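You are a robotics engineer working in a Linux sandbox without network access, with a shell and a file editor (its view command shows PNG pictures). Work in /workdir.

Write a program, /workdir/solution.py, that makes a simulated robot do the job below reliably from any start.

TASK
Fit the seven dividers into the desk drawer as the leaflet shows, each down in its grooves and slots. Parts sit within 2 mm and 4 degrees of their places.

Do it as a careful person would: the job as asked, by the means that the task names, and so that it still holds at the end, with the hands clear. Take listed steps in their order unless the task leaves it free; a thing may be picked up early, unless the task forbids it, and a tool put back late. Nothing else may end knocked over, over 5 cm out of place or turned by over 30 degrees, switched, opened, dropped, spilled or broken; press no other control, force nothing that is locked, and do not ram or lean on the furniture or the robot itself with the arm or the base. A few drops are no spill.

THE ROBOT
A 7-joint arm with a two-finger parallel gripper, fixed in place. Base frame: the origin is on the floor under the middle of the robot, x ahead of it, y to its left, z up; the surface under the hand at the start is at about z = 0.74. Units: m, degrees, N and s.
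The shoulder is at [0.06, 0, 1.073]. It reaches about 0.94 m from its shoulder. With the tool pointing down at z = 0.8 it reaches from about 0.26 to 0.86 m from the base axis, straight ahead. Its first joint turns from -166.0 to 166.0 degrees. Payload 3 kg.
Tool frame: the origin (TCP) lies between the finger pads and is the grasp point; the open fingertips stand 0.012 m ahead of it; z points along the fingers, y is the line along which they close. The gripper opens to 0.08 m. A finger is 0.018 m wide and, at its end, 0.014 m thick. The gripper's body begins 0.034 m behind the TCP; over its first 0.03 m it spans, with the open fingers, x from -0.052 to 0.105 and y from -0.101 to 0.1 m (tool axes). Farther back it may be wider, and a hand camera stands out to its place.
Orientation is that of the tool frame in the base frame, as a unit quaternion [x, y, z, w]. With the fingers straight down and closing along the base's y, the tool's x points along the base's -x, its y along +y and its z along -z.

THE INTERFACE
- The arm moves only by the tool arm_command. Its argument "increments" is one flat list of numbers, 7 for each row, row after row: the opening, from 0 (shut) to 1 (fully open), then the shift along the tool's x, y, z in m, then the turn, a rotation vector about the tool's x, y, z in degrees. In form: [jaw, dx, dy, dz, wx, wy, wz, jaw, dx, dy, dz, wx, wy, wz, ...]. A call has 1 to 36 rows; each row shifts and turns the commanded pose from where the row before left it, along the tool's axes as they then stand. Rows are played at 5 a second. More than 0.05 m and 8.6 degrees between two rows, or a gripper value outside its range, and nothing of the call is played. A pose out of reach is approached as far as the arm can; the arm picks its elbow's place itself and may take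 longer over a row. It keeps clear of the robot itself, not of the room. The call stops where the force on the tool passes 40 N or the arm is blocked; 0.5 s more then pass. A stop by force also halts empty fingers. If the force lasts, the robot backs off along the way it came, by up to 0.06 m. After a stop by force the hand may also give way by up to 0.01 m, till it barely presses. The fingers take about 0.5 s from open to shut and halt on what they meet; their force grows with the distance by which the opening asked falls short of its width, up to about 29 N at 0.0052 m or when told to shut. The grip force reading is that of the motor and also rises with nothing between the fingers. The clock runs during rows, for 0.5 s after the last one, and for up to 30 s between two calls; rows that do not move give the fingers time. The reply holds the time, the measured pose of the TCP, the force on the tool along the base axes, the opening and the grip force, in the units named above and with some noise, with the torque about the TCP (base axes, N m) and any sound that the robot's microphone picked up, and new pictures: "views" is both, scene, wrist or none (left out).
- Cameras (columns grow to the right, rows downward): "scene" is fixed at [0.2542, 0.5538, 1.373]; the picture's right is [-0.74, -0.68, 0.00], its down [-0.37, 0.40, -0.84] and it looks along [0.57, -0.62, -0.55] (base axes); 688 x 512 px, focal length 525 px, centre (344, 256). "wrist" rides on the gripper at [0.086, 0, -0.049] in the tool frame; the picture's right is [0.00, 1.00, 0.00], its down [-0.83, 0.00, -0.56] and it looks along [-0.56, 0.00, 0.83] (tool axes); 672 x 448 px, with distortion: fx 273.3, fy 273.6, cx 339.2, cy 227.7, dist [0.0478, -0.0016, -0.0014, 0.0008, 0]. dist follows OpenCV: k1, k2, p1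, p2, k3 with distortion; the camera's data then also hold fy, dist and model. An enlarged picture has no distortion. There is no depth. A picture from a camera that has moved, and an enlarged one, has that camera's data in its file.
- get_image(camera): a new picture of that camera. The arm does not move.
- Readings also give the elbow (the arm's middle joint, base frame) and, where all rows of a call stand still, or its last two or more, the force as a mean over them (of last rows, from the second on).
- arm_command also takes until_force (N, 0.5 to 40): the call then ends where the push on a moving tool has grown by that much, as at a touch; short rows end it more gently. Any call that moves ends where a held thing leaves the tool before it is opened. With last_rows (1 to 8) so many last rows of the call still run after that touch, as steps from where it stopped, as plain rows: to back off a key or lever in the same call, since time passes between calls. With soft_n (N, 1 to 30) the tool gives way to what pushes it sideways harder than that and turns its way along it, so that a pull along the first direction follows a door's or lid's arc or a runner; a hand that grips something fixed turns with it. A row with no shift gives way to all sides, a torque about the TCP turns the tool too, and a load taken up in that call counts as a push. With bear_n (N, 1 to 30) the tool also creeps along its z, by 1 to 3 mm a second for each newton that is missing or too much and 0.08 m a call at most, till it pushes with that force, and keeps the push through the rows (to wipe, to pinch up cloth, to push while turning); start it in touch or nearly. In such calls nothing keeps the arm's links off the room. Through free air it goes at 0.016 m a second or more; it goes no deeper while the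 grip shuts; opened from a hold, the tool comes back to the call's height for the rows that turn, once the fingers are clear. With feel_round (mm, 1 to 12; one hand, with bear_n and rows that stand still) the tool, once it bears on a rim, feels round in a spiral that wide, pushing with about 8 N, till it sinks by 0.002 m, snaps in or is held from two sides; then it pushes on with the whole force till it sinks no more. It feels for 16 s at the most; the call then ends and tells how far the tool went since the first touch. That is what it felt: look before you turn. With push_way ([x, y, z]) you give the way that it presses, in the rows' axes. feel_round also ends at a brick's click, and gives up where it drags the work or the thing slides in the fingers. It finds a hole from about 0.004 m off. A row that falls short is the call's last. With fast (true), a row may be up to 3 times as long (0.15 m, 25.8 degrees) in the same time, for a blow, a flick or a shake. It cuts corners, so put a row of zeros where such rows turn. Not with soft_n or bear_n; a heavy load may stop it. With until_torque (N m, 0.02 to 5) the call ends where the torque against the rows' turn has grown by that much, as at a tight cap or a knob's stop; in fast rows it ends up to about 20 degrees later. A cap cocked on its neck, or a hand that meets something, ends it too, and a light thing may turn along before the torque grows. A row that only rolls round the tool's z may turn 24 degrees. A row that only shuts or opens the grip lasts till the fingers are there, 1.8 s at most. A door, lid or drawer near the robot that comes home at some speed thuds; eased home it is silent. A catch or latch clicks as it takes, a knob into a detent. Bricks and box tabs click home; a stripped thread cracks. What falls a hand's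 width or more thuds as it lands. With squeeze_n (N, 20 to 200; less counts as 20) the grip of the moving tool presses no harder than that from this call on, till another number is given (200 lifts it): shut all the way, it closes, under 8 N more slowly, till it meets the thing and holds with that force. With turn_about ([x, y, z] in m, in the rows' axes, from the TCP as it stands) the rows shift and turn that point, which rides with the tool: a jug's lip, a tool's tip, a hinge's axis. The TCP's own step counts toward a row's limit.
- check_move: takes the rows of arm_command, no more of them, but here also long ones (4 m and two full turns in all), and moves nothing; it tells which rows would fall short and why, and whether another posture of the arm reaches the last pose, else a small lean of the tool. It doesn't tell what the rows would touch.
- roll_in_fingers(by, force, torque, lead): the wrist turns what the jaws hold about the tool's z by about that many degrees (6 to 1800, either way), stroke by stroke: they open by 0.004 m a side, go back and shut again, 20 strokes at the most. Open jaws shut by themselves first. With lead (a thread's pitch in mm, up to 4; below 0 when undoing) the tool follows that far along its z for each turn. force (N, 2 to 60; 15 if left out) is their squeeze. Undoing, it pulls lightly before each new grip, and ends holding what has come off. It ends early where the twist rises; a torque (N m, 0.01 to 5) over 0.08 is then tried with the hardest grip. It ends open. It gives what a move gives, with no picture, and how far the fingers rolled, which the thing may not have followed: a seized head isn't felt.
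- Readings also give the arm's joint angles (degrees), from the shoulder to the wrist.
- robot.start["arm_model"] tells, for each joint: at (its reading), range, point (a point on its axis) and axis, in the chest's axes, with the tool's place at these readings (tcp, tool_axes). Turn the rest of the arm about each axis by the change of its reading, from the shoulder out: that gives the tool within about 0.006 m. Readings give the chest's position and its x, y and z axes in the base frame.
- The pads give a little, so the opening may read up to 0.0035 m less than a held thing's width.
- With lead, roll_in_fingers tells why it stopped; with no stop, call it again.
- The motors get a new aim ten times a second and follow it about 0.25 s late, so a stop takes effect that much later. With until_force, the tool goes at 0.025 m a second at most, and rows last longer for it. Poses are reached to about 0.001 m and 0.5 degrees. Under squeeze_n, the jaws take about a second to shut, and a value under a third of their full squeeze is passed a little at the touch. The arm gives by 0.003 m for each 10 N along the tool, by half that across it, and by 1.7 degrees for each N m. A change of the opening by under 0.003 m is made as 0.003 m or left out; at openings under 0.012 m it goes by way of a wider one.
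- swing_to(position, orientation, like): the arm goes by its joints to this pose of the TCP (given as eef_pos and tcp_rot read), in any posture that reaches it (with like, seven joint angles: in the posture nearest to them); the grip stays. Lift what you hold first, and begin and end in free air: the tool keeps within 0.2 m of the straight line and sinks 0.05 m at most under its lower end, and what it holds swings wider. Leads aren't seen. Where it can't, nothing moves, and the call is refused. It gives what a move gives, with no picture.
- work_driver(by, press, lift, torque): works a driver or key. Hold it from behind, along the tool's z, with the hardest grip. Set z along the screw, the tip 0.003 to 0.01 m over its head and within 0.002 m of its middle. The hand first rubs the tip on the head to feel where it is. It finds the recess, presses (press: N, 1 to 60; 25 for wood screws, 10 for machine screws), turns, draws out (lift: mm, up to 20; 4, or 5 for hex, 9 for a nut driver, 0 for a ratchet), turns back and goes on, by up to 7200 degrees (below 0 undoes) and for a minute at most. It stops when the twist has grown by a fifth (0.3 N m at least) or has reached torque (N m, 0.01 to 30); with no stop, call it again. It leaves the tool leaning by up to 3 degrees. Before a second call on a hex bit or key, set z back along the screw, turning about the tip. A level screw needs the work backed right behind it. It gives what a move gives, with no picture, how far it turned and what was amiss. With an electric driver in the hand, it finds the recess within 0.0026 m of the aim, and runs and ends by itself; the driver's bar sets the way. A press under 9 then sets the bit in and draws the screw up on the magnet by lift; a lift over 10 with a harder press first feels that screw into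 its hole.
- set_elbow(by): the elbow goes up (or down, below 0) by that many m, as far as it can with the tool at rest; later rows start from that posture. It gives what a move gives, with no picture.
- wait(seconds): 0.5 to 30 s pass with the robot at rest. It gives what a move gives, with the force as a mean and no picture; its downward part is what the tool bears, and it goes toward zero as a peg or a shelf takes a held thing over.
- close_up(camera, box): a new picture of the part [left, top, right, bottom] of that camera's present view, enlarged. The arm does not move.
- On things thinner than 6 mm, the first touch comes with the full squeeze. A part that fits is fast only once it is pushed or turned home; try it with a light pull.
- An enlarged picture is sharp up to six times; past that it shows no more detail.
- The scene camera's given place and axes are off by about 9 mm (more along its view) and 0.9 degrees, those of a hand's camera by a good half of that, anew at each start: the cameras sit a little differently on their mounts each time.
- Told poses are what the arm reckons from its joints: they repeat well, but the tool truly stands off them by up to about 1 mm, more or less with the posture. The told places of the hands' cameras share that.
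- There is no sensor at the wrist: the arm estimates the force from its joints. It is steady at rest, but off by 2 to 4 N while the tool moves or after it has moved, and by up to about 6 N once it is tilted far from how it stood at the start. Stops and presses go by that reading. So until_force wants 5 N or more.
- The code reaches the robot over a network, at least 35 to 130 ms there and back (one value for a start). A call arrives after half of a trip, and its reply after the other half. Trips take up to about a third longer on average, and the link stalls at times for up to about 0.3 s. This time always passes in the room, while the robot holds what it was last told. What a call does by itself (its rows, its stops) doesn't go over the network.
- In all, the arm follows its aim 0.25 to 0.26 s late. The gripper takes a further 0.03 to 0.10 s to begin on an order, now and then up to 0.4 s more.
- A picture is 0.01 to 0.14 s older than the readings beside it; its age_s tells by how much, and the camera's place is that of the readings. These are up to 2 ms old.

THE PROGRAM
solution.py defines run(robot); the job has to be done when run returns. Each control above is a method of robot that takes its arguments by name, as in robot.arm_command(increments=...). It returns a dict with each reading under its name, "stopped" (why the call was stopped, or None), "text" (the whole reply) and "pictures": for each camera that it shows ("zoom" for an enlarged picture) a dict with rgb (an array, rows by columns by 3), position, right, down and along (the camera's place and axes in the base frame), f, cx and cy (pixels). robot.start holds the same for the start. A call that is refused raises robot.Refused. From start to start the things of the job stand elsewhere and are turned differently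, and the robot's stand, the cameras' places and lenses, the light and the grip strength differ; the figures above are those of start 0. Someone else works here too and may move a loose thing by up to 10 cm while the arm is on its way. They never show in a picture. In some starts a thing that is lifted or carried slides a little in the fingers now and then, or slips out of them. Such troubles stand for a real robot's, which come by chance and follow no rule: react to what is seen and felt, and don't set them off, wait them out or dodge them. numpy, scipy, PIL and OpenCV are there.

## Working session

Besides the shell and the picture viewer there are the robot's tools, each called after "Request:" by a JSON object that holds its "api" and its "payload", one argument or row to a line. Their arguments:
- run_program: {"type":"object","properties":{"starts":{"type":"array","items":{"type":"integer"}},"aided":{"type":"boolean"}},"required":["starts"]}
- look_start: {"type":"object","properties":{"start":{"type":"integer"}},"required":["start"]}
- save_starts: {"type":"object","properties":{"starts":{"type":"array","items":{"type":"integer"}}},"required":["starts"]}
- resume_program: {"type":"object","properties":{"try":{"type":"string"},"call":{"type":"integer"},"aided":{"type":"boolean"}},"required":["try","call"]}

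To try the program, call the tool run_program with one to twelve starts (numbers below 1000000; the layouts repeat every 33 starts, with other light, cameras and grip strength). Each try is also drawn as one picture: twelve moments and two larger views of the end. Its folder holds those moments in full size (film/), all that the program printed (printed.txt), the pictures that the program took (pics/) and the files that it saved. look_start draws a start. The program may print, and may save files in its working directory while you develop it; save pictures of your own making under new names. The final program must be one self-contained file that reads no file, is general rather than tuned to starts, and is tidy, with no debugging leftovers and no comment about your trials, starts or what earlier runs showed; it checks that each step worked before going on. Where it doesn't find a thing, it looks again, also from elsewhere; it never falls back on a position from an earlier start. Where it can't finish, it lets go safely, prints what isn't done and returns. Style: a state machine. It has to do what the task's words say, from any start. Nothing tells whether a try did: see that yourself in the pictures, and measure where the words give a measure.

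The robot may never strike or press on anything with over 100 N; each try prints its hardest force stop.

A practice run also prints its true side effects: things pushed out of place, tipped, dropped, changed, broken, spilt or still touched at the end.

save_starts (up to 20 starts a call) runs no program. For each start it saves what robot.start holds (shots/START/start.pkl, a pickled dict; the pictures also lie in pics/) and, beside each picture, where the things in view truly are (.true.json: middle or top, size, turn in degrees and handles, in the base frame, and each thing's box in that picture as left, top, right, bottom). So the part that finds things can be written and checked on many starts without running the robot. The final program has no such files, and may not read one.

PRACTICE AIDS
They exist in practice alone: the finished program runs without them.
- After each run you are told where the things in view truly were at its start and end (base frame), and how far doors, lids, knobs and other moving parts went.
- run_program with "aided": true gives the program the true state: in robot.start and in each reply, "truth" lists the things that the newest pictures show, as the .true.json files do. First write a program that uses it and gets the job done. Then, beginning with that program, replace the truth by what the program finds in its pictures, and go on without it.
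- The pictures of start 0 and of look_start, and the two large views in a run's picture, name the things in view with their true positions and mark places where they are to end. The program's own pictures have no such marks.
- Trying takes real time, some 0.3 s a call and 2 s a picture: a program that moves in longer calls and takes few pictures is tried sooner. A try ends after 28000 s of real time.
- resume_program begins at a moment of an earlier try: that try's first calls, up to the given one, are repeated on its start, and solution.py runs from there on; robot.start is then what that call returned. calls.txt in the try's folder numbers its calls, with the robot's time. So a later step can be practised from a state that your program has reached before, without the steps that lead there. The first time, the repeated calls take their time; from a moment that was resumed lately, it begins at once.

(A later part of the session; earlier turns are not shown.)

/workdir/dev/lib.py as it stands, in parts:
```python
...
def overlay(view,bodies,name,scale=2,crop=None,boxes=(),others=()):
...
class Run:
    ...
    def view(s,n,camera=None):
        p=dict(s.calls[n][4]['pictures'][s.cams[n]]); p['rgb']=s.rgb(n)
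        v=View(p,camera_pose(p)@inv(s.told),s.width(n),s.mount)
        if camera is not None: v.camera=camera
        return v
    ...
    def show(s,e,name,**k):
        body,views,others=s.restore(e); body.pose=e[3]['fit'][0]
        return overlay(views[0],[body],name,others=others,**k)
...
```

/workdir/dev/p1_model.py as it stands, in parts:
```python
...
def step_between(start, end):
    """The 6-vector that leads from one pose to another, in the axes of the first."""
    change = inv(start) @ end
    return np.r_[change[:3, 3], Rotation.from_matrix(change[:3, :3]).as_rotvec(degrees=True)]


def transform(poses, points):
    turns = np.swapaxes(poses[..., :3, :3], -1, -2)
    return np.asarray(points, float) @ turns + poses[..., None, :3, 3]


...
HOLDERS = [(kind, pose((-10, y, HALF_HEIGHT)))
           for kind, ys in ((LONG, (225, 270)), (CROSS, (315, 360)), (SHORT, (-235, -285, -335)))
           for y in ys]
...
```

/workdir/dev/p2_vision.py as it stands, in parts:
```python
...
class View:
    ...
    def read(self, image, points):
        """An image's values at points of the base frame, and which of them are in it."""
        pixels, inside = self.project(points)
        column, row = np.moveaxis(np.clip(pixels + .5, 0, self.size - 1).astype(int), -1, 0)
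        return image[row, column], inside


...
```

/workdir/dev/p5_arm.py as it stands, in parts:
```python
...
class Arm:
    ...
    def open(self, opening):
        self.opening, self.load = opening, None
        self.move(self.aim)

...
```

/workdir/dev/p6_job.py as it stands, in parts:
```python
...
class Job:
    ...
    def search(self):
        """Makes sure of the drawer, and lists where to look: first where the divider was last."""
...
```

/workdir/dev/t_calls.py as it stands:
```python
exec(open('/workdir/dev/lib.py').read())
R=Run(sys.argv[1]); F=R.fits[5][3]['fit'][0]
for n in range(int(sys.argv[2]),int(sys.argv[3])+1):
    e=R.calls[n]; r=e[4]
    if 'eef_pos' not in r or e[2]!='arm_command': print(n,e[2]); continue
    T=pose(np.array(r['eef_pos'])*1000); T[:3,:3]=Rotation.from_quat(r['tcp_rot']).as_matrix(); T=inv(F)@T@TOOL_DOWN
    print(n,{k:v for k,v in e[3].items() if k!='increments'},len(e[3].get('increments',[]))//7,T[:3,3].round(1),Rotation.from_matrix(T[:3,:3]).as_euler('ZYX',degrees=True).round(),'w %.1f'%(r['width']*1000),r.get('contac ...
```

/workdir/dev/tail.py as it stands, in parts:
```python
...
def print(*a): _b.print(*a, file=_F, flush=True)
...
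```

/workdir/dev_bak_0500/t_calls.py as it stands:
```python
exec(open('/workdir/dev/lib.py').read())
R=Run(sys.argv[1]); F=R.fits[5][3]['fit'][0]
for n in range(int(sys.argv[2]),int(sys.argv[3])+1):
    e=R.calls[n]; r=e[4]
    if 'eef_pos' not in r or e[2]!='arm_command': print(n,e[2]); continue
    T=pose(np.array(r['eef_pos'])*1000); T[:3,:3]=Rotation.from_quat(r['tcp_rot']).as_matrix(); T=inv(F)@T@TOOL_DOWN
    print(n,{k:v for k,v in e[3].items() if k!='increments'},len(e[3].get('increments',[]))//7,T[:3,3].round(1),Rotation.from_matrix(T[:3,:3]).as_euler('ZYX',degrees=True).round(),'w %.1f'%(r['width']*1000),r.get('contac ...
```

Request:
{"api": "run_program", "payload": {
  "starts": [28,31,32,36],
  "aided": true
}}

```text
start 28: the program ran to its end; ended at 1131 s after 598 calls; force stops 0; side effects: none; picture: runs/026_start28/film.png
truly, at the start (base frame, m): long divider middle [0.665, 0.265, 0.78], turned 0.0 degrees; long divider middle [0.665, 0.31, 0.78], turned 0.0 degrees; cross divider middle [0.665, 0.355, 0.78], turned 0.0 degrees; cross divider middle [0.665, 0.4, 0.78], turned 0.0 degrees; short divider middle [0.665, -0.195, 0.78], turned 0.0 degrees; short divider middle [0.665, -0.245, 0.78], turned 0.0 degrees; short divider middle [0.665, -0.295, 0.78], turned 0.0 degrees; grooved desk drawer middle [0.658, 0.04, 0.792], turned -90.0 degrees; divider kit board middle [0.665, 0.04, 0.756], turned -90.0 degrees
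truly, at the end (base frame, m): long divider middle [0.709, 0.039, 0.786], turned -90.0 degrees; long divider middle [0.639, 0.039, 0.786], turned 90.0 degrees; cross divider middle [0.674, 0.089, 0.786], turned 180.0 degrees; cross divider middle [0.674, -0.011, 0.786], turned -180.0 degrees; short divider middle [0.643, 0.139, 0.786], turned 0.0 degrees; short divider middle [0.643, 0.039, 0.786], turned 0.0 degrees; short divider middle [0.644, -0.061, 0.786], turned 0.0 degrees; grooved desk drawer middle [0.656, 0.039, 0.792], turned -90.0 degrees; divider kit board middle [0.665, 0.04, 0.756], turned -90.0 degrees; divider leaflet middle [0.977, 0.014, 0.873], turned -96.0 degrees
truly, parts that move: first panel cam turns from 0 (shut) to 170 (open) degrees: -0 at the start, -0 to -0 on the way, -0 at the end
All seven dividers are in place.

start 31: the program ran to its end; ended at 945 s after 481 calls; force stops 0; side effects: none; picture: runs/026_start31/film.png
truly, at the start (base frame, m): long divider middle [0.354, 0.658, 0.78], turned 45.0 degrees; long divider middle [0.322, 0.689, 0.78], turned 45.0 degrees; cross divider middle [0.29, 0.721, 0.78], turned 45.0 degrees; cross divider middle [0.258, 0.753, 0.78], turned 45.0 degrees; short divider middle [0.679, 0.332, 0.78], turned 45.0 degrees; short divider middle [0.714, 0.297, 0.78], turned 45.0 degrees; short divider middle [0.75, 0.261, 0.78], turned 45.0 degrees
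truly, at the end (base frame, m): long divider middle [0.544, 0.53, 0.786], turned -45.0 degrees; long divider middle [0.494, 0.481, 0.786], turned 135.0 degrees; cross divider middle [0.483, 0.541, 0.786], turned 45.0 degrees; cross divider middle [0.553, 0.47, 0.786], turned 45.0 degrees; short divider middle [0.426, 0.555, 0.786], turned 45.0 degrees; short divider middle [0.497, 0.484, 0.786], turned 45.0 degrees; short divider middle [0.568, 0.413, 0.786], turned 45.0 degrees; grooved desk drawer middle [0.506, 0.493, 0.792], turned -45.0 degrees; divider kit board middle [0.513, 0.498, 0.756], turned -45.0 degrees; divider leaflet middle [0.685, 0.752, 0.873], turned -47.0 degrees
truly, parts that move: first panel cam turns from 0 (shut) to 170 (open) degrees: -0 at the start, -0 to -0 on the way, -0 at the end; island right top drawer slides from 0 (shut) to 351 (open) mm: 0 at the start, 0 to 0 on the way, 0 at the end
All seven dividers are in place.

start 32: the program ran to its end; ended at 988 s after 509 calls; force stops 0; side effects: none; picture: runs/026_start32/film.png
truly, at the start (base frame, m): long divider middle [0.665, 0.215, 0.78], turned 0.0 degrees; long divider middle [0.665, 0.26, 0.78], turned 0.0 degrees; cross divider middle [0.665, 0.305, 0.78], turned 0.0 degrees; cross divider middle [0.665, 0.35, 0.78], turned 0.0 degrees; short divider middle [0.665, -0.245, 0.78], turned 0.0 degrees; short divider middle [0.665, -0.295, 0.78], turned 0.0 degrees; short divider middle [0.665, -0.345, 0.78], turned 0.0 degrees; grooved desk drawer middle [0.658, -0.01, 0.792], turned -90.0 degrees; divider kit board middle [0.665, -0.01, 0.756], turned -90.0 degrees
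truly, at the end (base frame, m): long divider middle [0.709, -0.01, 0.786], turned 90.0 degrees; long divider middle [0.639, -0.01, 0.786], turned 90.0 degrees; cross divider middle [0.674, 0.04, 0.786], turned 180.0 degrees; cross divider middle [0.673, -0.06, 0.786], turned 0.0 degrees; short divider middle [0.643, -0.11, 0.786], turned 0.0 degrees; short divider middle [0.644, 0.09, 0.786], turned 0.0 degrees; short divider middle [0.643, -0.01, 0.786], turned 0.0 degrees; grooved desk drawer middle [0.656, -0.01, 0.792], turned -90.0 degrees; divider kit board middle [0.665, -0.01, 0.756], turned -90.0 degrees; divider leaflet middle [0.975, 0.011, 0.873], turned -99.0 degrees; trolley kit board middle [0.67, 0.01, 0.56], turned -90.0 degrees
truly, parts that move: first panel cam turns from 0 (shut) to 170 (open) degrees: -0 at the start, -0 to -0 on the way, -0 at the end; island right top drawer slides from 0 (shut) to 351 (open) mm: 0 at the start, 0 to 0 on the way, 0 at the end
All seven dividers are in place.

start 36: the program ran to its end; ended at 1185 s after 610 calls; force stops 0; side effects: none; picture: runs/026_start36/film.png
truly, at the start (base frame, m): long divider middle [0.665, 0.215, 0.78], turned 0.0 degrees; long divider middle [0.665, 0.26, 0.78], turned 0.0 degrees; cross divider middle [0.665, 0.305, 0.78], turned 0.0 degrees; cross divider middle [0.665, 0.35, 0.78], turned 0.0 degrees; short divider middle [0.665, -0.245, 0.78], turned 0.0 degrees; short divider middle [0.665, -0.295, 0.78], turned 0.0 degrees; short divider middle [0.665, -0.345, 0.78], turned 0.0 degrees
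truly, at the end (base frame, m): long divider middle [0.709, -0.01, 0.786], turned 90.0 degrees; long divider middle [0.639, -0.01, 0.786], turned -90.0 degrees; cross divider middle [0.674, 0.04, 0.786], turned 180.0 degrees; cross divider middle [0.673, -0.06, 0.786], turned 0.0 degrees; short divider middle [0.644, 0.09, 0.786], turned 0.0 degrees; short divider middle [0.643, -0.01, 0.786], turned 0.0 degrees; short divider middle [0.643, -0.11, 0.786], turned 0.0 degrees; grooved desk drawer middle [0.656, -0.01, 0.792], turned -90.0 degrees; divider kit board middle [0.665, -0.01, 0.756], turned -90.0 degrees; divider leaflet middle [0.972, -0.045, 0.873], turned -95.0 degrees
truly, parts that move: first panel cam turns from 0 (shut) to 170 (open) degrees: -0 at the start, -0 to -0 on the way, -0 at the end
All seven dividers are in place.
```

```bash
cd /workdir/dev; python3 sum.py 026; cat p[1-6]_*.py | awk 'length>100{print FNR": "length": "$0}'; python3 -m pyflakes --version; python3 -m pycodestyle --version
```

```text
026_start28 
  #0 carry slip@20 (8,224,64|-146,-5,-90) E0 lay@42 (-128,36,76|90,-0,-91) F35 
  #1 carry slip@99 (-28,295,46|-135,13,77) E0 lay@121 (-128,36,76|90,-0,-91) F35 
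  #2 carry slip@173 (-4,164,33|180,-0,0) drag@184 (37,164,32|-180,1,-0) F0 regrip@210 enter[2]>align@225 align[2]>carry@228 carry[2]>regrip@238 regrip@240 
  #3 carry slip@296 (-5,84,60|0,2,90) E0 lay@318 (-128,38,76|-90,0,91) F35 regrip@348 
  #4 carry slip@387 (-25,31,81|-0,-0,-0) F0 
  #5 carry slip@433 (-26,-43,58|0,0,-90) E0 lay@455 (-126,-34,76|89,0,-91) F35 regrip@485 
  #6 carry slip@524 (-24,-185,25|1,-0,0) drag@539 (-93,-187,25|1,0,0) F0 regrip@564
026_start31 
  #0 carry slip@20 (55,43,41|77,-12,92) E6 lay@42 (-128,35,76|90,-0,-91) F35 
  #0 carry slip@71 (-23,6,60|-90,11,0) F0 
  #1 carry slip@115 (-26,290,45|-139,12,76) E0 lay@137 (-126,37,76|-90,0,90) F35 
  #2 carry slip@189 (-6,142,83|179,-2,0) F0 
  #3 carry slip@244 (-7,236,25|180,-0,0) F0 
  #4 carry slip@288 (-16,-109,58|1,0,-90) E18 take-FAIL@300 (-17,-133,62|-0,0,-99) E0 lay@329 (-127,-34,76|90,0,-90) F35 
  #5 carry slip@380 (-12,-261,26|-0,0,-0) F0 regrip@402 
  #6 carry slip@439 (-12,-305,25|-0,0,-0) F0
026_start32 
  #0 carry slip@20 (-1,213,25|13,0,13) F8 
  #1 carry slip@70 (-11,270,25|14,0,0) F0 
  #2 carry slip@114 (-2,126,64|-2,0,90) E0 lay@136 (-130,34,76|-90,0,91) F35 
  #3 carry slip@191 (-10,308,42|179,-0,-0) F0 
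  #4 carry slip@239 (-12,-195,7|-4,1,-81) twin (-12,-195,7|-4,1,-80) twin (-9,-334,25|-0,0,1) F0 
  #5 carry slip@307 (-22,-266,15|0,0,59) F35 regrip@330 (-12,-195,7|-4,1,-80) drag@364 (97,-202,6|-1,0,-81) E0 lay@389 (-129,-35,76|90,0,-92) F35 
  #6 carry slip@417 (-67,-83,66|68,5,98) E0 lay@443 (-129,34,76|-90,-0,92) F35 regrip@472
026_start36 
  #0 carry slip@20 (-8,223,25|14,0,-0) F0 
  #1 carry slip@64 (6,238,60|-128,-3,-88) E0 lay@86 (-129,36,76|-90,0,91) F35 regrip@116 
  #2 carry slip@157 (-15,58,64|-180,-7,-90) E0 lay@179 (-128,35,76|-90,0,91) F35 
  #3 carry slip@242 (-7,-15,60|-180,-2,-90) E0 lay@268 (-127,35,76|-90,0,91) F35 regrip@297 
  #4 carry slip@341 (-21,-92,58|-1,0,90) E6 lay@367 (-127,34,76|-90,0,91) F35 regrip@397 
  #5 carry slip@444 (1,-229,43|-2,-0,-0) F0 
  #6 carry slip@501 (-26,-195,7|1,-0,-79) drag@516 (81,-194,7|0,0,-79) drag@530 (110,-195,7|0,0,-79) E0 lay@555 (-126,-34,76|90,0,-91) F35
676: 101:     opening = (overlap * np.abs(np.sin(np.radians(lean))) + FACES) / np.cos(np.radians(lean)) + spare
706: 113:     itself = Body([(kind.name, (-kind.half, kind.half), (-HALF_THICK, HALF_THICK), (-HALF_HEIGHT, HALF_HEIGHT))])
741: 102:     return pose((*frame[:2, 3], lowest + HALF_THICK), heading(frame), 0, np.copysign(90, frame[2, 1]))
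834: 101:             arrived = not reply["stopped"] and is_near(aims[part][-1], self.tool, (4, 4, 4, 2, 2, 2))
937: 101:         self.board, self.drawer, self.surroundings = make_board(), make_drawer(), make_surroundings()
987: 102:         return clearance(frame[None], self.divider.boxes[None], self.others(self.divider), -6)[0] > -6
1053: 101:         """How far the worse end of a divider stands out of its place, or None if it is not there."""
1078: 104:         turns = np.concatenate([start @ motion(np.outer(np.linspace(0, 1, 9), step_between(start, end)))
1089: 101:         """Undoes the turned-round shoulder that a slanted grip may leave, which limits the reach."""
1248: 106:         return self.search if error is None or self.attempts["press it home", self.number] else self.press
1255: 112:             target = self.place() @ pose((end * (self.divider.kind.half - 30), 0, HALF_HEIGHT + 11)) @ TOOL_DOWN
python3.13: No module named pyflakes
python3.13: No module named pycodestyle
```

```bash
cd /workdir/dev; python3 - <<'EOF'
import re
T=open('/workdir/runs/026_start28/trace.txt').read().split('\n')
on=False
for l in T:
    m=re.search(r'(\d+)-\d+ ',l) or re.search(r'! (\d+)',l)
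    if m and 178<=int(m.group(1))<=290: print(l[:260])
EOF
python3 t_calls.py 026_start28 220 240;  python3 - <<'EOF'
import pickle,numpy as np
exec(open('/workdir/dev/lib.py').read())
L=pickle.load(open('/workdir/runs/026_start28/log.pkl','rb'))
for e in L:
    if e[0]=='fit' and 215<=e[1]<=240: print(e[1],e[2],e[3]['spread'],step_between(e[3]['start'],e[3]['fit'][0]),np.round(e[3]['fit'][1:3],2))
EOF
```

```text
scan[2] 178-183 > plan at [ -3.7 164.3  33.2] ypr [179.9  -0.    0. ] err [ 2.1 -0.1 -0.2] tilt 0
plan[2] 184-183 > drag 
   ! 186 t: 380.2 | contact_force: [0.2, 1.0, 1.9] | width: 0.0 | stopped in row 12: the force on the tool changed by as much as was asked; the commanded pose now lies on the row's line, as far along as the tool got
   ! 187 t: 381.3 | contact_force: [1.7, 1.0, 0.8] | width: 0.0 | stopped in row 3: the force on the tool changed by as much as was asked; the commanded pose now lies on the row's line, as far along as the tool got
drag[2] 184-189 > search at [ 46.3 164.2  33.2] ypr [179.9  -0.    0. ] hand at [-12.  193.4  86.9] ypr [-78.4 -36.   -5.5] cpu 2
scan[2] 192-197 > plan at [ 37.1 163.6  32.3] ypr [-179.8    0.7   -0.3] err [-0.1  1.1 -1.1] tilt 0
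plan[2] 198-198 > take cost 1.7 open 20 size 4 tilt 16 turn 166 tool [-98.   0.  14.   0.  15.   0.] lean 0
take[2] 199-206 > lift w 4.1 tool [-98.5   0.   14.    0.   15.    0. ]
lift[2] 207-209 > regrip w 4.1 tool [-99.1  -0.3  13.2  -0.   14.6  -0.1]
regrip[2] 210-217 > lift w 4.1 tool [-54.   0.  14.   0.  -0.   0.]
lift[2] 218-220 > carry w 4.1 tool [-53.4  -0.2  14.2   0.   -0.7   0.1]
align[2] 223-224 > enter ends y [0.1  0.38] x 0.15 z [66.   66.83] grasp [ 53.11   0.04 -14.63  -0.     0.66  -0.15]
enter[2] 225-227 > align ends y [-0.44 -0.5 ] x -4.37 z [60.34 63.17] grasp [48.35 -0.8  -7.93 -0.    0.14 -0.22]
align[2] 228-237 > carry ends y [-0.53  0.14] x 0.63 z [63.82 69.25] grasp [49.48 -0.9  -3.12 -0.01 -4.41 -0.26]
carry[2] 238-239 > regrip 
   ! 244 t: 488.6 | contact_force: [0.5, -0.5, 0.4] | width: 0.0041 | stopped in row 9: the force on the tool changed by as much as was asked; the commanded pose now lies on the row's line, as far along as the tool got
   ! 245 t: 489.8 | contact_force: [1.9, 0.2, -0.2] | width: 0.0041 | stopped in row 3: the force on the tool changed by as much as was asked; the commanded pose now lies on the row's line, as far along as the tool got
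regrip[2] 240-248 > lift w 4.1 tool [-54.   0.  14.   0.  -0.   0.]
lift[2] 249-251 > carry w 4.1 tool [-56.3   0.4   8.6  -0.    1.9   0.4]
align[2] 254-279 > enter ends y [-0.44 -0.39] x -0.31 z [66.74 65.66] grasp [59.97 -0.03 -6.98  0.03 -5.62 -0.17]
enter[2] 280-281 > seat ends y [-0.36 -0.3 ] x -0.02 z [55.23 54.61] grasp [60.09 -0.02 -6.84  0.02 -5.74 -0.17]
inspect[2] 285-288 > choose [ 0.07 -0.33  0.51  0.07 -0.05 -0.06] 0.72
220 get_image
221 {} 20 [-49.2  43.9 136.8] [-0. -0.  0.] w 4.1 [1.5, -0.9, -1.3] 
222 get_image
223 {} 7 [-49.   42.8 111.8] [-0. -1.  0.] w 4.1 [0.5, -0.1, -2.2] 
224 get_image
225 {'until_force': 8} 5 [-49.1  42.8 100.2] [-0. -1.  0.] w 4.1 [1.1, -1.0, -1.2] 
226 get_image
227 {} 6 [-49.   42.9 118.3] [-0. -1.  0.] w 4.1 [0.7, -0.6, -2.3] 
228 {} 5 [-44.   44.2 105.9] [-0. -0.  0.] w 4.1 [1.5, 0.0, 0.4] 
229 get_image
230 {} 5 [-43.9  43.5 105.3] [-1.  1.  0.] w 4.1 [0.5, -1.2, -0.3] 
231 get_image
232 {} 5 [-44.6  43.5 105.6] [-0.  2.  0.] w 4.1 [1.9, -2.7, 1.1] 
233 get_image
234 {} 5 [-44.5  43.7 104.9] [-1.  2.  0.] w 4.1 [2.7, -0.2, 2.5] 
235 get_image
236 {} 5 [-45.   43.2 103.9] [-0.  3.  0.] w 4.1 [0.0, -0.9, 1.0] 
237 get_image
238 {} 6 [-44.5  44.3 129.4] [-0.  5.  0.] w 4.1 [1.2, -0.4, -0.3] 
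239 get_image
240 {} 10 [-122.1  -54.3  129.9] [-0.  5.  0.] w 4.1 [0.0, -0.2, -0.9] 
220 div2 (0.3, 0.3, 0.3, 0.03, 3, 0.2) [-0.78  0.17 -0.87 -0.    0.69 -0.07] [  0.7  383.72]
220 div2 (4, 0.3, 12, 0.03, 5, 0.2) [-2.83 -0.81  5.9   0.02 -1.17 -0.42] [  0.75 392.57]
222 div2 (0.3, 0.3, 0.3, 0.03, 3, 0.2) [-0.09 -0.08  0.09 -0.    0.02 -0.05] [  0.68 372.13]
222 div2 (4, 0.3, 12, 0.03, 5, 0.2) [-2.19 -1.    6.88  0.02 -1.91 -0.37] [  0.73 380.05]
222 drawer (4, 4, 2, 0.3, 0.3, 1) [ 0.38 -1.16 -0.12 -0.01  0.04 -0.05] [   0.82 2004.24]
224 div2 (0.3, 0.3, 0.3, 0.03, 3, 0.2) [-0.02 -0.05  0.15  0.   -0.04 -0.03] [  0.69 379.38]
224 div2 (4, 0.3, 12, 0.03, 5, 0.2) [-2.07 -0.95  6.78  0.02 -1.91 -0.34] [  0.74 388.04]
224 drawer (2, 2, 1, 0.15, 0.15, 0.5) [-0.06 -0.02 -0.13 -0.   -0.01 -0.02] [   0.8  1652.21]
226 div2 (0.3, 0.3, 0.3, 0.03, 3, 0.2) [-0.04 -0.03  0.18 -0.01 -0.06 -0.  ] [  0.63 318.36]
226 div2 (4, 0.3, 12, 0.03, 5, 0.2) [-4.84 -0.86  6.65  0.   -0.52 -0.07] [  0.71 371.37]
229 div2 (0.3, 0.3, 0.3, 0.03, 3, 0.2) [ 0.04 -0.06  0.37  0.   -0.28 -0.03] [  0.66 344.18]
229 div2 (4, 0.3, 12, 0.03, 5, 0.2) [ 2.77 -0.14  0.6   0.02 -1.71 -0.28] [  0.75 391.75]
229 drawer (2, 2, 1, 0.15, 0.15, 0.5) [ 0.18  0.41 -0.1  -0.   -0.04 -0.02] [   0.8  1493.56]
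231 div2 (0.3, 0.3, 0.3, 0.03, 3, 0.2) [ 0.31  0.05  1.16  0.   -1.18  0.03] [  0.65 342.66]
231 div2 (4, 0.3, 12, 0.03, 5, 0.2) [ 2.78 -0.18  2.58  0.03 -3.06 -0.28] [  0.73 380.74]
231 drawer (2, 2, 1, 0.15, 0.15, 0.5) [ 0.05 -0.13  0.16 -0.02 -0.   -0.  ] [   0.79 1520.64]
233 div2 (0.3, 0.3, 0.3, 0.03, 3, 0.2) [ 0.2  -0.07  0.79  0.   -0.68 -0.03] [  0.66 344.29]
233 div2 (4, 0.3, 12, 0.03, 5, 0.2) [ 2.62 -0.25  1.83  0.02 -2.4  -0.31] [  0.73 381.22]
233 drawer (2, 2, 1, 0.15, 0.15, 0.5) [-0.03 -0.07  0.24 -0.02 -0.   -0.  ] [   0.79 1489.08]
235 div2 (0.3, 0.3, 0.3, 0.03, 3, 0.2) [ 0.24  0.03  1.03  0.   -0.99  0.02] [  0.66 342.01]
235 div2 (4, 0.3, 12, 0.03, 5, 0.2) [ 2.43 -0.19  2.6   0.02 -2.89 -0.26] [  0.73 379.61]
235 drawer (2, 2, 1, 0.15, 0.15, 0.5) [ 0.23  0.17 -0.09  0.02 -0.03 -0.  ] [   0.79 1432.15]
237 div2 (0.3, 0.3, 0.3, 0.03, 3, 0.2) [ 0.47 -0.04  1.43 -0.   -1.42 -0.02] [  0.65 339.75]
237 div2 (4, 0.3, 12, 0.03, 5, 0.2) [ 2.56 -0.25  2.67  0.01 -3.19 -0.31] [  0.74 383.99]
239 div2 (0.3, 0.3, 0.3, 0.03, 3, 0.2) [ 0.12  0.08  0.3   0.   -0.18  0.03] [  0.66 342.98]
239 div2 (4, 0.3, 12, 0.03, 5, 0.2) [ 2.2  -0.04  0.96  0.01 -1.69 -0.19] [  0.74 386.17]
```

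```bash
cd /workdir/dev; sed -n 20,80p lib.py; python3 - <<'EOF'
import pickle,numpy as np
exec(open('/workdir/dev/lib.py').read())
L=pickle.load(open('/workdir/runs/026_start28/log.pkl','rb'))
C={e[1]:e for e in L if e[0]=='call'}
for e in L:
    if e[0]=='fit' and 207<=e[1]<=282 and e[2]=='div2':
        P=e[3]['fit'][0]; tr=[t for t in C[e[1]][4].get('truth',[]) if t['name'].startswith('cross')]
        if not tr: continue
        t=min(tr,key=lambda t:norm(np.array(t['centre'])*1000-P[:3,3]))
        print(e[1],e[3]['spread'][0],'err',(P[:3,3]-np.array(t['centre'])*1000).round(1),'true in tool',transform(inv(e[3]['tool']),[np.array(t['centre'])*1000])[0].round(1),t['tilt'],np.round(e[3]['fit'][1:3],2))
EOF
```

```text
        for box in b.boxes:
            c=np.array(list(product(*box))); px,_=view.project(transform(b.pose,c))
            for i in range(8):
                for j in range(i):
                    if (c[i]!=c[j]).sum()==1:
                        cv2.line(im,tuple(((px[i]+.5)*scale).astype(int)),tuple(((px[j]+.5)*scale).astype(int)),(0,255,255),1)
    if crop is not None:
        l,t,r,bo=np.array(crop)*scale; im=im[t:bo,l:r]
    if name: cv2.imwrite(name,im[...,::-1])
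    return im
import glob
class Run:
    def __init__(s,name):
        s.dir=glob.glob(f'/workdir/runs/{name}')[0]; s.log=pickle.load(open(s.dir+'/log.pkl','rb'))
        s.calls={e[1]:e for e in s.log if e[0]=='call'}
        files=sorted(f for f in glob.glob(s.dir+'/pics/*.png') if not f.split('/')[-1].startswith('000'))
        withpic=[(n,c) for n,e in s.calls.items() for c in e[4]['pictures']]
        s.files=dict(zip([n for n,c in withpic],files)); s.cams=dict(withpic)
        s.fits=[e for e in s.log if e[0]=='fit']
        s.board,s.drawer=make_board(),make_drawer(); s.divs=[Divider(*h) for h in HOLDERS]; s.bodies=[s.board,s.drawer,*s.divs]
        st=[e for e in s.log if e[0]=='mount']
        s.told,s.mount=st[-1][1:] if st else (MOUNT,None)
    def rgb(s,n): return cv2.imread(s.files[n])[...,::-1]
    def width(s,n):
        while 'width' not in s.calls[n][4]: n-=1
        return s.calls[n][4]['width']*1000
    def view(s,n,camera=None):
        p=dict(s.calls[n][4]['pictures'][s.cams[n]]); p['rgb']=s.rgb(n)
        v=View(p,camera_pose(p)@inv(s.told),s.width(n),s.mount)
        if camera is not None: v.camera=camera
        return v
    def restore(s,e):
        for b,p in zip(s.bodies,e[3]['poses']): b.pose=p
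        body=s.drawer if e[2]=='drawer' else s.divs[int(e[2][3:])]
        return body,[s.view(n,c) for n,c in zip(e[3]['calls'],e[3]['cameras'])],[b for b in s.bodies if b is not body]
    def show(s,e,name,**k):
        body,views,others=s.restore(e); body.pose=e[3]['fit'][0]
        return overlay(views[0],[body],name,others=others,**k)
def palette_of(R):
    P=Palette()
    for e in R.fits[1:6]:
        _,(v,),_=R.restore(e); F=e[3]['fit'][0]
        R.board.pose=R.drawer.pose=F
        for x in R.divs: x.pose=F@x.holder
        P.learn(v,R.bodies)
    return P
def scan_of(R,i):
    e=[e for e in R.log if e[0]=='scan'][i]
    for b,p in zip(R.bodies,e[4]): b.pose=p
    S=make_surroundings(); S.pose=R.board.pose; D=R.divs[e[1]]
    return D,[R.view(n,c) for n,c in zip(e[2],e[3])],[S]+[b for b in R.bodies if b is not D]
def desc(R,P):
    r=inv(R.board.pose)@P
    return 'at %s ypr %s'%(r[:3,3].round(1),Rotation.from_matrix(r[:3,:3]).as_euler('ZYX',degrees=True).round(1))
209 0.3 err [ 0.3  0.1 -1.5] true in tool [-99.2   0.6 -13.6] 0 [  0.82 412.18]
209 4 err [2.  0.3 3.6] true in tool [-99.2   0.6 -13.6] 0 [  0.86 396.1 ]
212 0.3 err [ 0.2  1.5 -2.1] true in tool [-97.4   0.4 -14. ] 1 [  0.78 390.45]
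212 4 err [ 0.2  1.4 -1.9] true in tool [-97.4   0.4 -14. ] 1 [  0.78 391.43]
220 0.3 err [ 0.1  1.  -1. ] true in tool [-52.2   0.3  13.8] 0 [  0.7  383.72]
220 4 err [ 1.1 -1.1  5.7] true in tool [-52.2   0.3  13.8] 0 [  0.75 392.57]
222 0.3 err [ 0.9  0.1 -0.6] true in tool [-52.2  -0.   14.1] 0 [  0.68 372.13]
222 4 err [-1.2 -0.8  6.2] true in tool [-52.2  -0.   14.1] 0 [  0.73 380.05]
224 0.3 err [ 0.   0.6 -1.3] true in tool [-53.1  -0.6  13.4] 1 [  0.69 379.38]
224 4 err [-2.  -0.3  5.4] true in tool [-53.1  -0.6  13.4] 1 [  0.74 388.04]
226 0.3 err [ 0.1  0.7 -0.4] true in tool [-53.   -0.7  14.1] 1 [  0.63 318.36]
226 4 err [-4.7 -0.1  6.1] true in tool [-53.   -0.7  14.1] 1 [  0.71 371.37]
229 0.3 err [-4.5 -0.7  5.6] true in tool [-52.9  -0.2  13.3] 1 [  0.66 344.18]
229 4 err [-1.8 -0.8  5.9] true in tool [-52.9  -0.2  13.3] 1 [  0.75 391.75]
231 0.3 err [-4.3 -0.9  5.5] true in tool [-53.    0.1  11.9] 1 [  0.65 342.66]
231 4 err [-1.8 -1.1  6.9] true in tool [-53.    0.1  11.9] 1 [  0.73 380.74]
233 0.3 err [-3.9 -0.4  6.1] true in tool [-52.9  -0.5  11.7] 1 [  0.66 344.29]
233 4 err [-1.5 -0.6  7.2] true in tool [-52.9  -0.5  11.7] 1 [  0.73 381.22]
235 0.3 err [-4.2 -0.3  6.6] true in tool [-53.5  -0.5  11.1] 1 [  0.66 342.01]
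235 4 err [-2.  -0.6  8.2] true in tool [-53.5  -0.5  11.1] 1 [  0.73 379.61]
237 0.3 err [-3.7 -0.5  7. ] true in tool [-53.5  -0.5  10. ] 1 [  0.65 339.75]
237 4 err [-1.6 -0.7  8.3] true in tool [-53.5  -0.5  10. ] 1 [  0.74 383.99]
239 0.3 err [-3.6 -0.3  6.7] true in tool [-53.7  -0.6   9.2] 0 [  0.66 342.98]
239 4 err [-1.5 -0.4  7.4] true in tool [-53.7  -0.6   9.2] 0 [  0.74 386.17]
242 0.3 err [ 1.9 -3.4  7.9] true in tool [-53.6   1.1  10. ] 0 [  0.65 335.73]
242 4 err [ 2.1 -1.7  9.2] true in tool [-53.6   1.1  10. ] 0 [  0.73 378.24]
251 0.3 err [ 0.5 -5.5 -4.6] true in tool [-58.6   1.1  13.1] 0 [  0.57 307.72]
251 4 err [ 2.  -2.   6.3] true in tool [-58.6   1.1  13.1] 0 [  0.74 384.54]
253 0.3 err [-1.2 -1.   6.4] true in tool [-58.    0.1  12.9] 2 [  0.74 389.22]
253 4 err [-1.7 -1.2  8.1] true in tool [-58.    0.1  12.9] 2 [  0.74 381.18]
255 0.3 err [-1.1 -1.1  6.1] true in tool [-57.9  -0.   12.5] 2 [  0.7  368.01]
255 4 err [-1.6 -1.1  7.9] true in tool [-57.9  -0.   12.5] 2 [  0.71 363.6 ]
257 0.3 err [-1.4 -0.4  6.5] true in tool [-58.3  -0.7  11.7] 0 [  0.75 386.85]
257 4 err [-2.  -0.5  8.2] true in tool [-58.3  -0.7  11.7] 0 [  0.75 386.19]
259 0.3 err [-0.9 -0.3  7.1] true in tool [-58.2  -0.7  11.8] 2 [  0.73 377.19]
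259 4 err [-1.  -0.3  7.3] true in tool [-58.2  -0.7  11.8] 2 [  0.73 377.14]
261 0.3 err [-1.3 -1.   6.8] true in tool [-58.5  -0.1  11.2] 2 [  0.71 366.58]
261 4 err [-1.7 -1.1  8.2] true in tool [-58.5  -0.1  11.2] 2 [  0.72 371.36]
263 0.3 err [-1.9 -0.8  6.4] true in tool [-59.1  -0.4   9.8] 1 [  0.71 364.35]
263 4 err [-2.6 -0.9  8.7] true in tool [-59.1  -0.4   9.8] 1 [  0.73 373.31]
265 0.3 err [-1.1 -0.4  7.1] true in tool [-58.7  -1.    9.3] 1 [  0.67 354.31]
265 4 err [-2.  -0.7 10.1] true in tool [-58.7  -1.    9.3] 1 [  0.71 359.44]
267 0.3 err [-1.7 -0.2  6.7] true in tool [-59.6  -1.5   7.4] 1 [  0.63 328.01]
267 4 err [0.3 0.5 0.2] true in tool [-59.6  -1.5   7.4] 1 [  0.69 383.25]
269 0.3 err [ 0.5 -0.2 -0.2] true in tool [-59.4  -0.2   6.7] 1 [  0.67 356.21]
269 4 err [-1.8 -1.   7.8] true in tool [-59.4  -0.2   6.7] 1 [  0.74 376.12]
271 0.3 err [0.1 0.4 0.1] true in tool [-59.9  -0.6   7. ] 1 [  0.7  373.12]
271 4 err [-2.4 -0.5  8.3] true in tool [-59.9  -0.6   7. ] 1 [  0.75 381.77]
273 0.3 err [0.9 0.2 0.9] true in tool [-59.2  -0.4   7.8] 0 [  0.7  371.06]
273 4 err [-1.6 -0.7  8.9] true in tool [-59.2  -0.4   7.8] 0 [  0.74 376.51]
275 0.3 err [ 0.1 -0.1  0.2] true in tool [-59.9  -0.    7.1] 0 [  0.77 409.3 ]
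275 4 err [ 0.2 -0.1 -0.2] true in tool [-59.9  -0.    7.1] 0 [  0.77 409.63]
277 0.3 err [0.2 0.8 0.8] true in tool [-59.8  -0.9   7.8] 0 [  0.72 385.53]
277 4 err [-1.9 -0.   7.8] true in tool [-59.8  -0.9   7.8] 0 [  0.75 387.11]
279 0.3 err [0.1 0.5 0.6] true in tool [-60.   -0.5   7.6] 1 [  0.77 408.92]
279 4 err [ 0.3  0.5 -0.1] true in tool [-60.   -0.5   7.6] 1 [  0.77 408.91]
281 0.3 err [0.3 0.6 0.3] true in tool [-59.8  -0.6   7.2] 1 [  0.68 333.34]
281 4 err [-3.8 -0.2  8.1] true in tool [-59.8  -0.6   7.2] 1 [  0.69 351.47]
```

```bash
cd /workdir/dev; python3 - <<'EOF'
exec(open('/workdir/dev/lib.py').read())
R=Run('026_start28')
es=[e for e in R.fits if e[1]==222 and e[2]=='div2']
ims=[R.show(e,None,scale=4,crop=(280,0,400,448)) for e in es]
v=R.view(222); raw=overlay(v,[],None,scale=4,crop=(280,0,400,448))
cv2.imwrite('o.png',np.hstack([raw,*ims])[...,::-1])
print(step_between(R.told,R.mount),R.mount)
EOF
```

```text
[-3.19 -1.4  -8.46 -0.05 -0.09  0.72] [[ -0.01  -0.83  -0.56  91.31]
 [  1.    -0.01  -0.    -3.08]
 [ -0.01  -0.56   0.83 -55.21]
 [  0.     0.     0.     1.  ]]
```

View /workdir/dev/o.png

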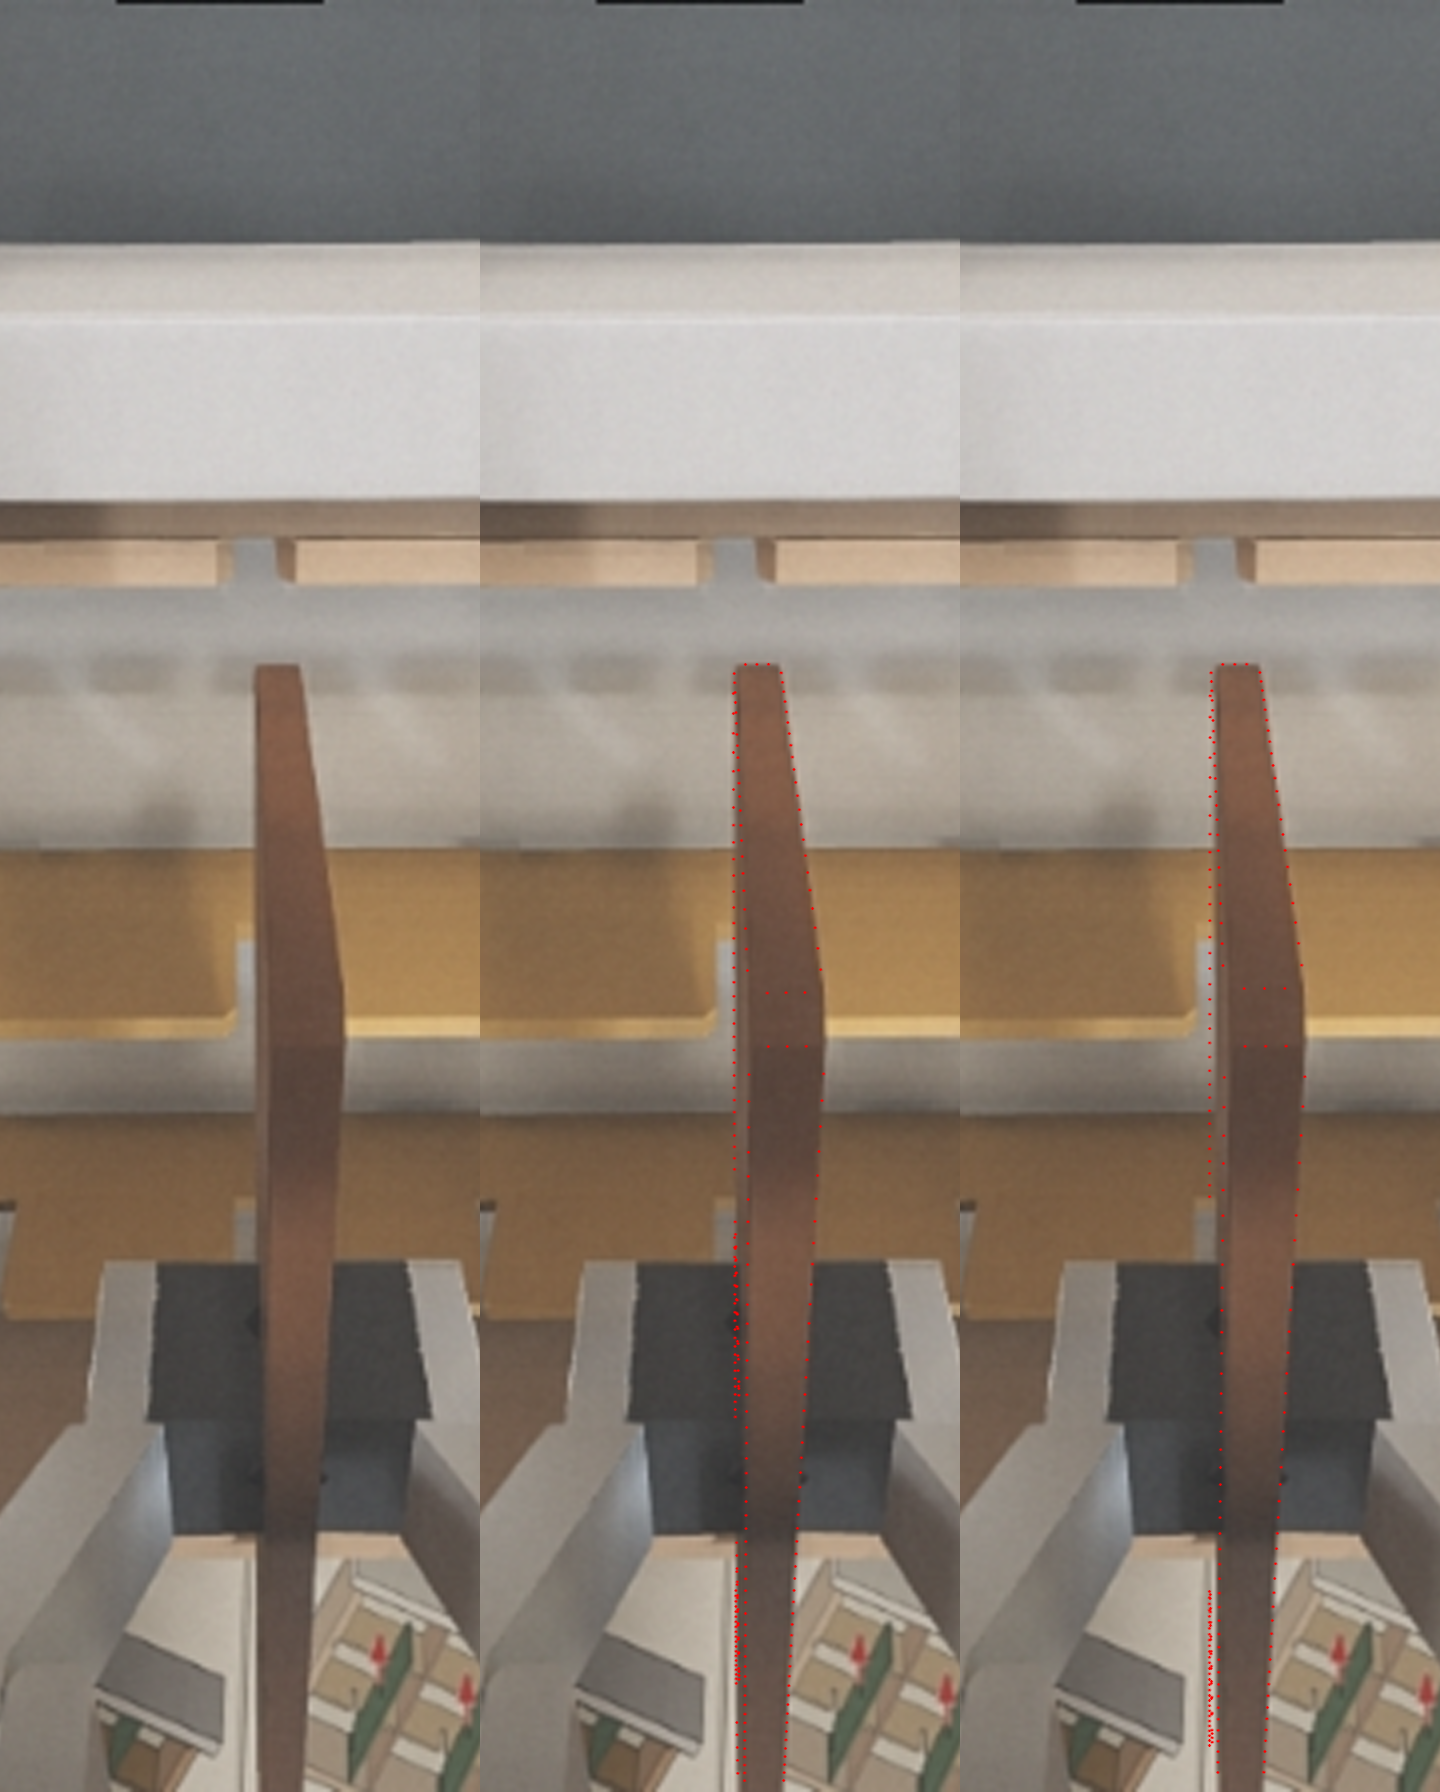

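```bash
cd /workdir/dev; cat > t_hand.py <<'EOF'
exec(open('/workdir/dev/lib.py').read())
import os
rows=[]
for d in sorted(glob.glob('/workdir/runs/01[5-9]_*')+glob.glob('/workdir/runs/02[346]_*')):
    name=d.split('/')[-1]
    try: R=Run(name)
    except Exception as ex: continue
    n=0;acc=[];bad=0;falseslid=0
    for a,b in zip(R.fits,R.fits[1:]):
        if a[2]==b[2]!='drawer' and a[1]==b[1] and a[3]['spread'][0]==.3 and b[3]['spread'][0]==4 and a[3]['width']<6:
            k=HOLDERS[int(a[2][3:])][0].name
            tr=[t for t in R.calls[a[1]][4].get('truth') or [] if t['name'].startswith(k)]
            if not tr: continue
            P=a[3]['fit'][0]; t=min(tr,key=lambda t:norm(np.array(t['centre'])*1000-P[:3,3])); c=np.array(t['centre'])*1000
            ea,eb=[norm(x[3]['fit'][0][:3,3]-c) for x in (a,b)]; ratio=b[3]['fit'][2]/max(a[3]['fit'][2],1)
            n+=1; use=ratio>1.15; falseslid+=eb>4
            rows.append((name,a[1],k,ea,eb,ratio,R.mount[1,3]))
            if use: acc.append('%d%s:%.0f>%.0f(%.2f)'%(a[1],k[0],ea,eb,ratio))
            bad+=(eb if use else ea)>3.5
    if n: print(name,'cam y %.1f'%R.mount[1,3],n,'bad',bad,'falseslid',falseslid,' '.join(acc))
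pickle.dump(rows,open('hand_rows.pkl','wb'))
EOF
python3 t_hand.py
```

```text
016_start11 cam y -3.3 1 bad 0 falseslid 0 
016_start16 cam y 2.4 1 bad 0 falseslid 0 
016_start4 cam y 1.9 24 bad 0 falseslid 0 126l:7>0(1.29)
017_start11 cam y -3.4 47 bad 1 falseslid 3 173c:2>2(1.50) 232c:3>1(1.18) 240c:2>41(1.32)
017_start16 cam y 2.4 7 bad 0 falseslid 0 
017_start4 cam y 1.8 58 bad 1 falseslid 1 99l:23>9(2.08) 102l:4>2(1.15)
018_start1 cam y 2.8 47 bad 0 falseslid 0 
018_start10 cam y -1.3 28 bad 0 falseslid 0 
018_start16 cam y 2.4 56 bad 0 falseslid 0 71l:2>1(1.21) 116l:3>1(1.23) 160c:5>1(1.35)
018_start6 cam y 3.1 59 bad 0 falseslid 0 210c:8>1(1.74)
018_start9 cam y -0.3 65 bad 0 falseslid 0 
019_start19 cam y 3.8 76 bad 11 falseslid 19 69l:2>1(1.26) 149l:2>1(1.31) 158l:2>1(1.22) 314c:3>6(1.24) 397s:1>1(1.18) 415s:3>3(1.25) 419s:3>6(1.55) 433s:6>1(1.19) 504s:4>2(1.16) 522s:5>6(1.22) 536s:6>3(1.32)
019_start20 cam y 1.7 53 bad 4 falseslid 4 42l:2>21(1.16) 54l:3>1(1.27)
019_start21 cam y 7.1 62 bad 1 falseslid 0 196c:14>2(3.95)
019_start22 cam y 8.5 44 bad 0 falseslid 0 118l:8>2(2.50) 190c:5>1(1.34) 264c:4>1(1.15)
019_start23 cam y -1.6 55 bad 2 falseslid 0 118l:3>2(1.24)
019_start24 cam y -0.5 57 bad 1 falseslid 0 
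023_start20 cam y 1.7 45 bad 0 falseslid 0 
023_start25 cam y 2.2 71 bad 5 falseslid 3 399s:10>4(1.18)
023_start26 cam y 3.2 57 bad 3 falseslid 8 510c:5>2(1.25) 792s:6>2(1.26)
023_start27 cam y -0.1 54 bad 1 falseslid 0 107l:5>1(284.86)
024_start28 cam y -3.2 22 bad 0 falseslid 1 
024_start29 cam y -0.4 59 bad 3 falseslid 0 69l:4>0(1.17) 253l:2>1(1.15) 281c:8>1(1.46)
024_start30 cam y 4.7 58 bad 0 falseslid 0 135l:2>1(1.15)
024_start31 cam y 3.3 43 bad 0 falseslid 1 69l:3>2(1.28) 144l:2>1(1.16)
026_start28 cam y -3.1 78 bad 16 falseslid 32 226c:1>8(1.17) 251c:7>7(1.25) 267c:7>1(1.17)
026_start31 cam y 3.4 52 bad 9 falseslid 3 70l:3>1(1.22) 164l:3>2(1.21) 401s:5>2(1.41)
026_start32 cam y 4.3 52 bad 0 falseslid 3 329s:2>3(1.18)
026_start36 cam y 3.4 60 bad 0 falseslid 1 118l:1>1(1.17) 209c:2>3(1.20) 301c:2>3(1.22)
```

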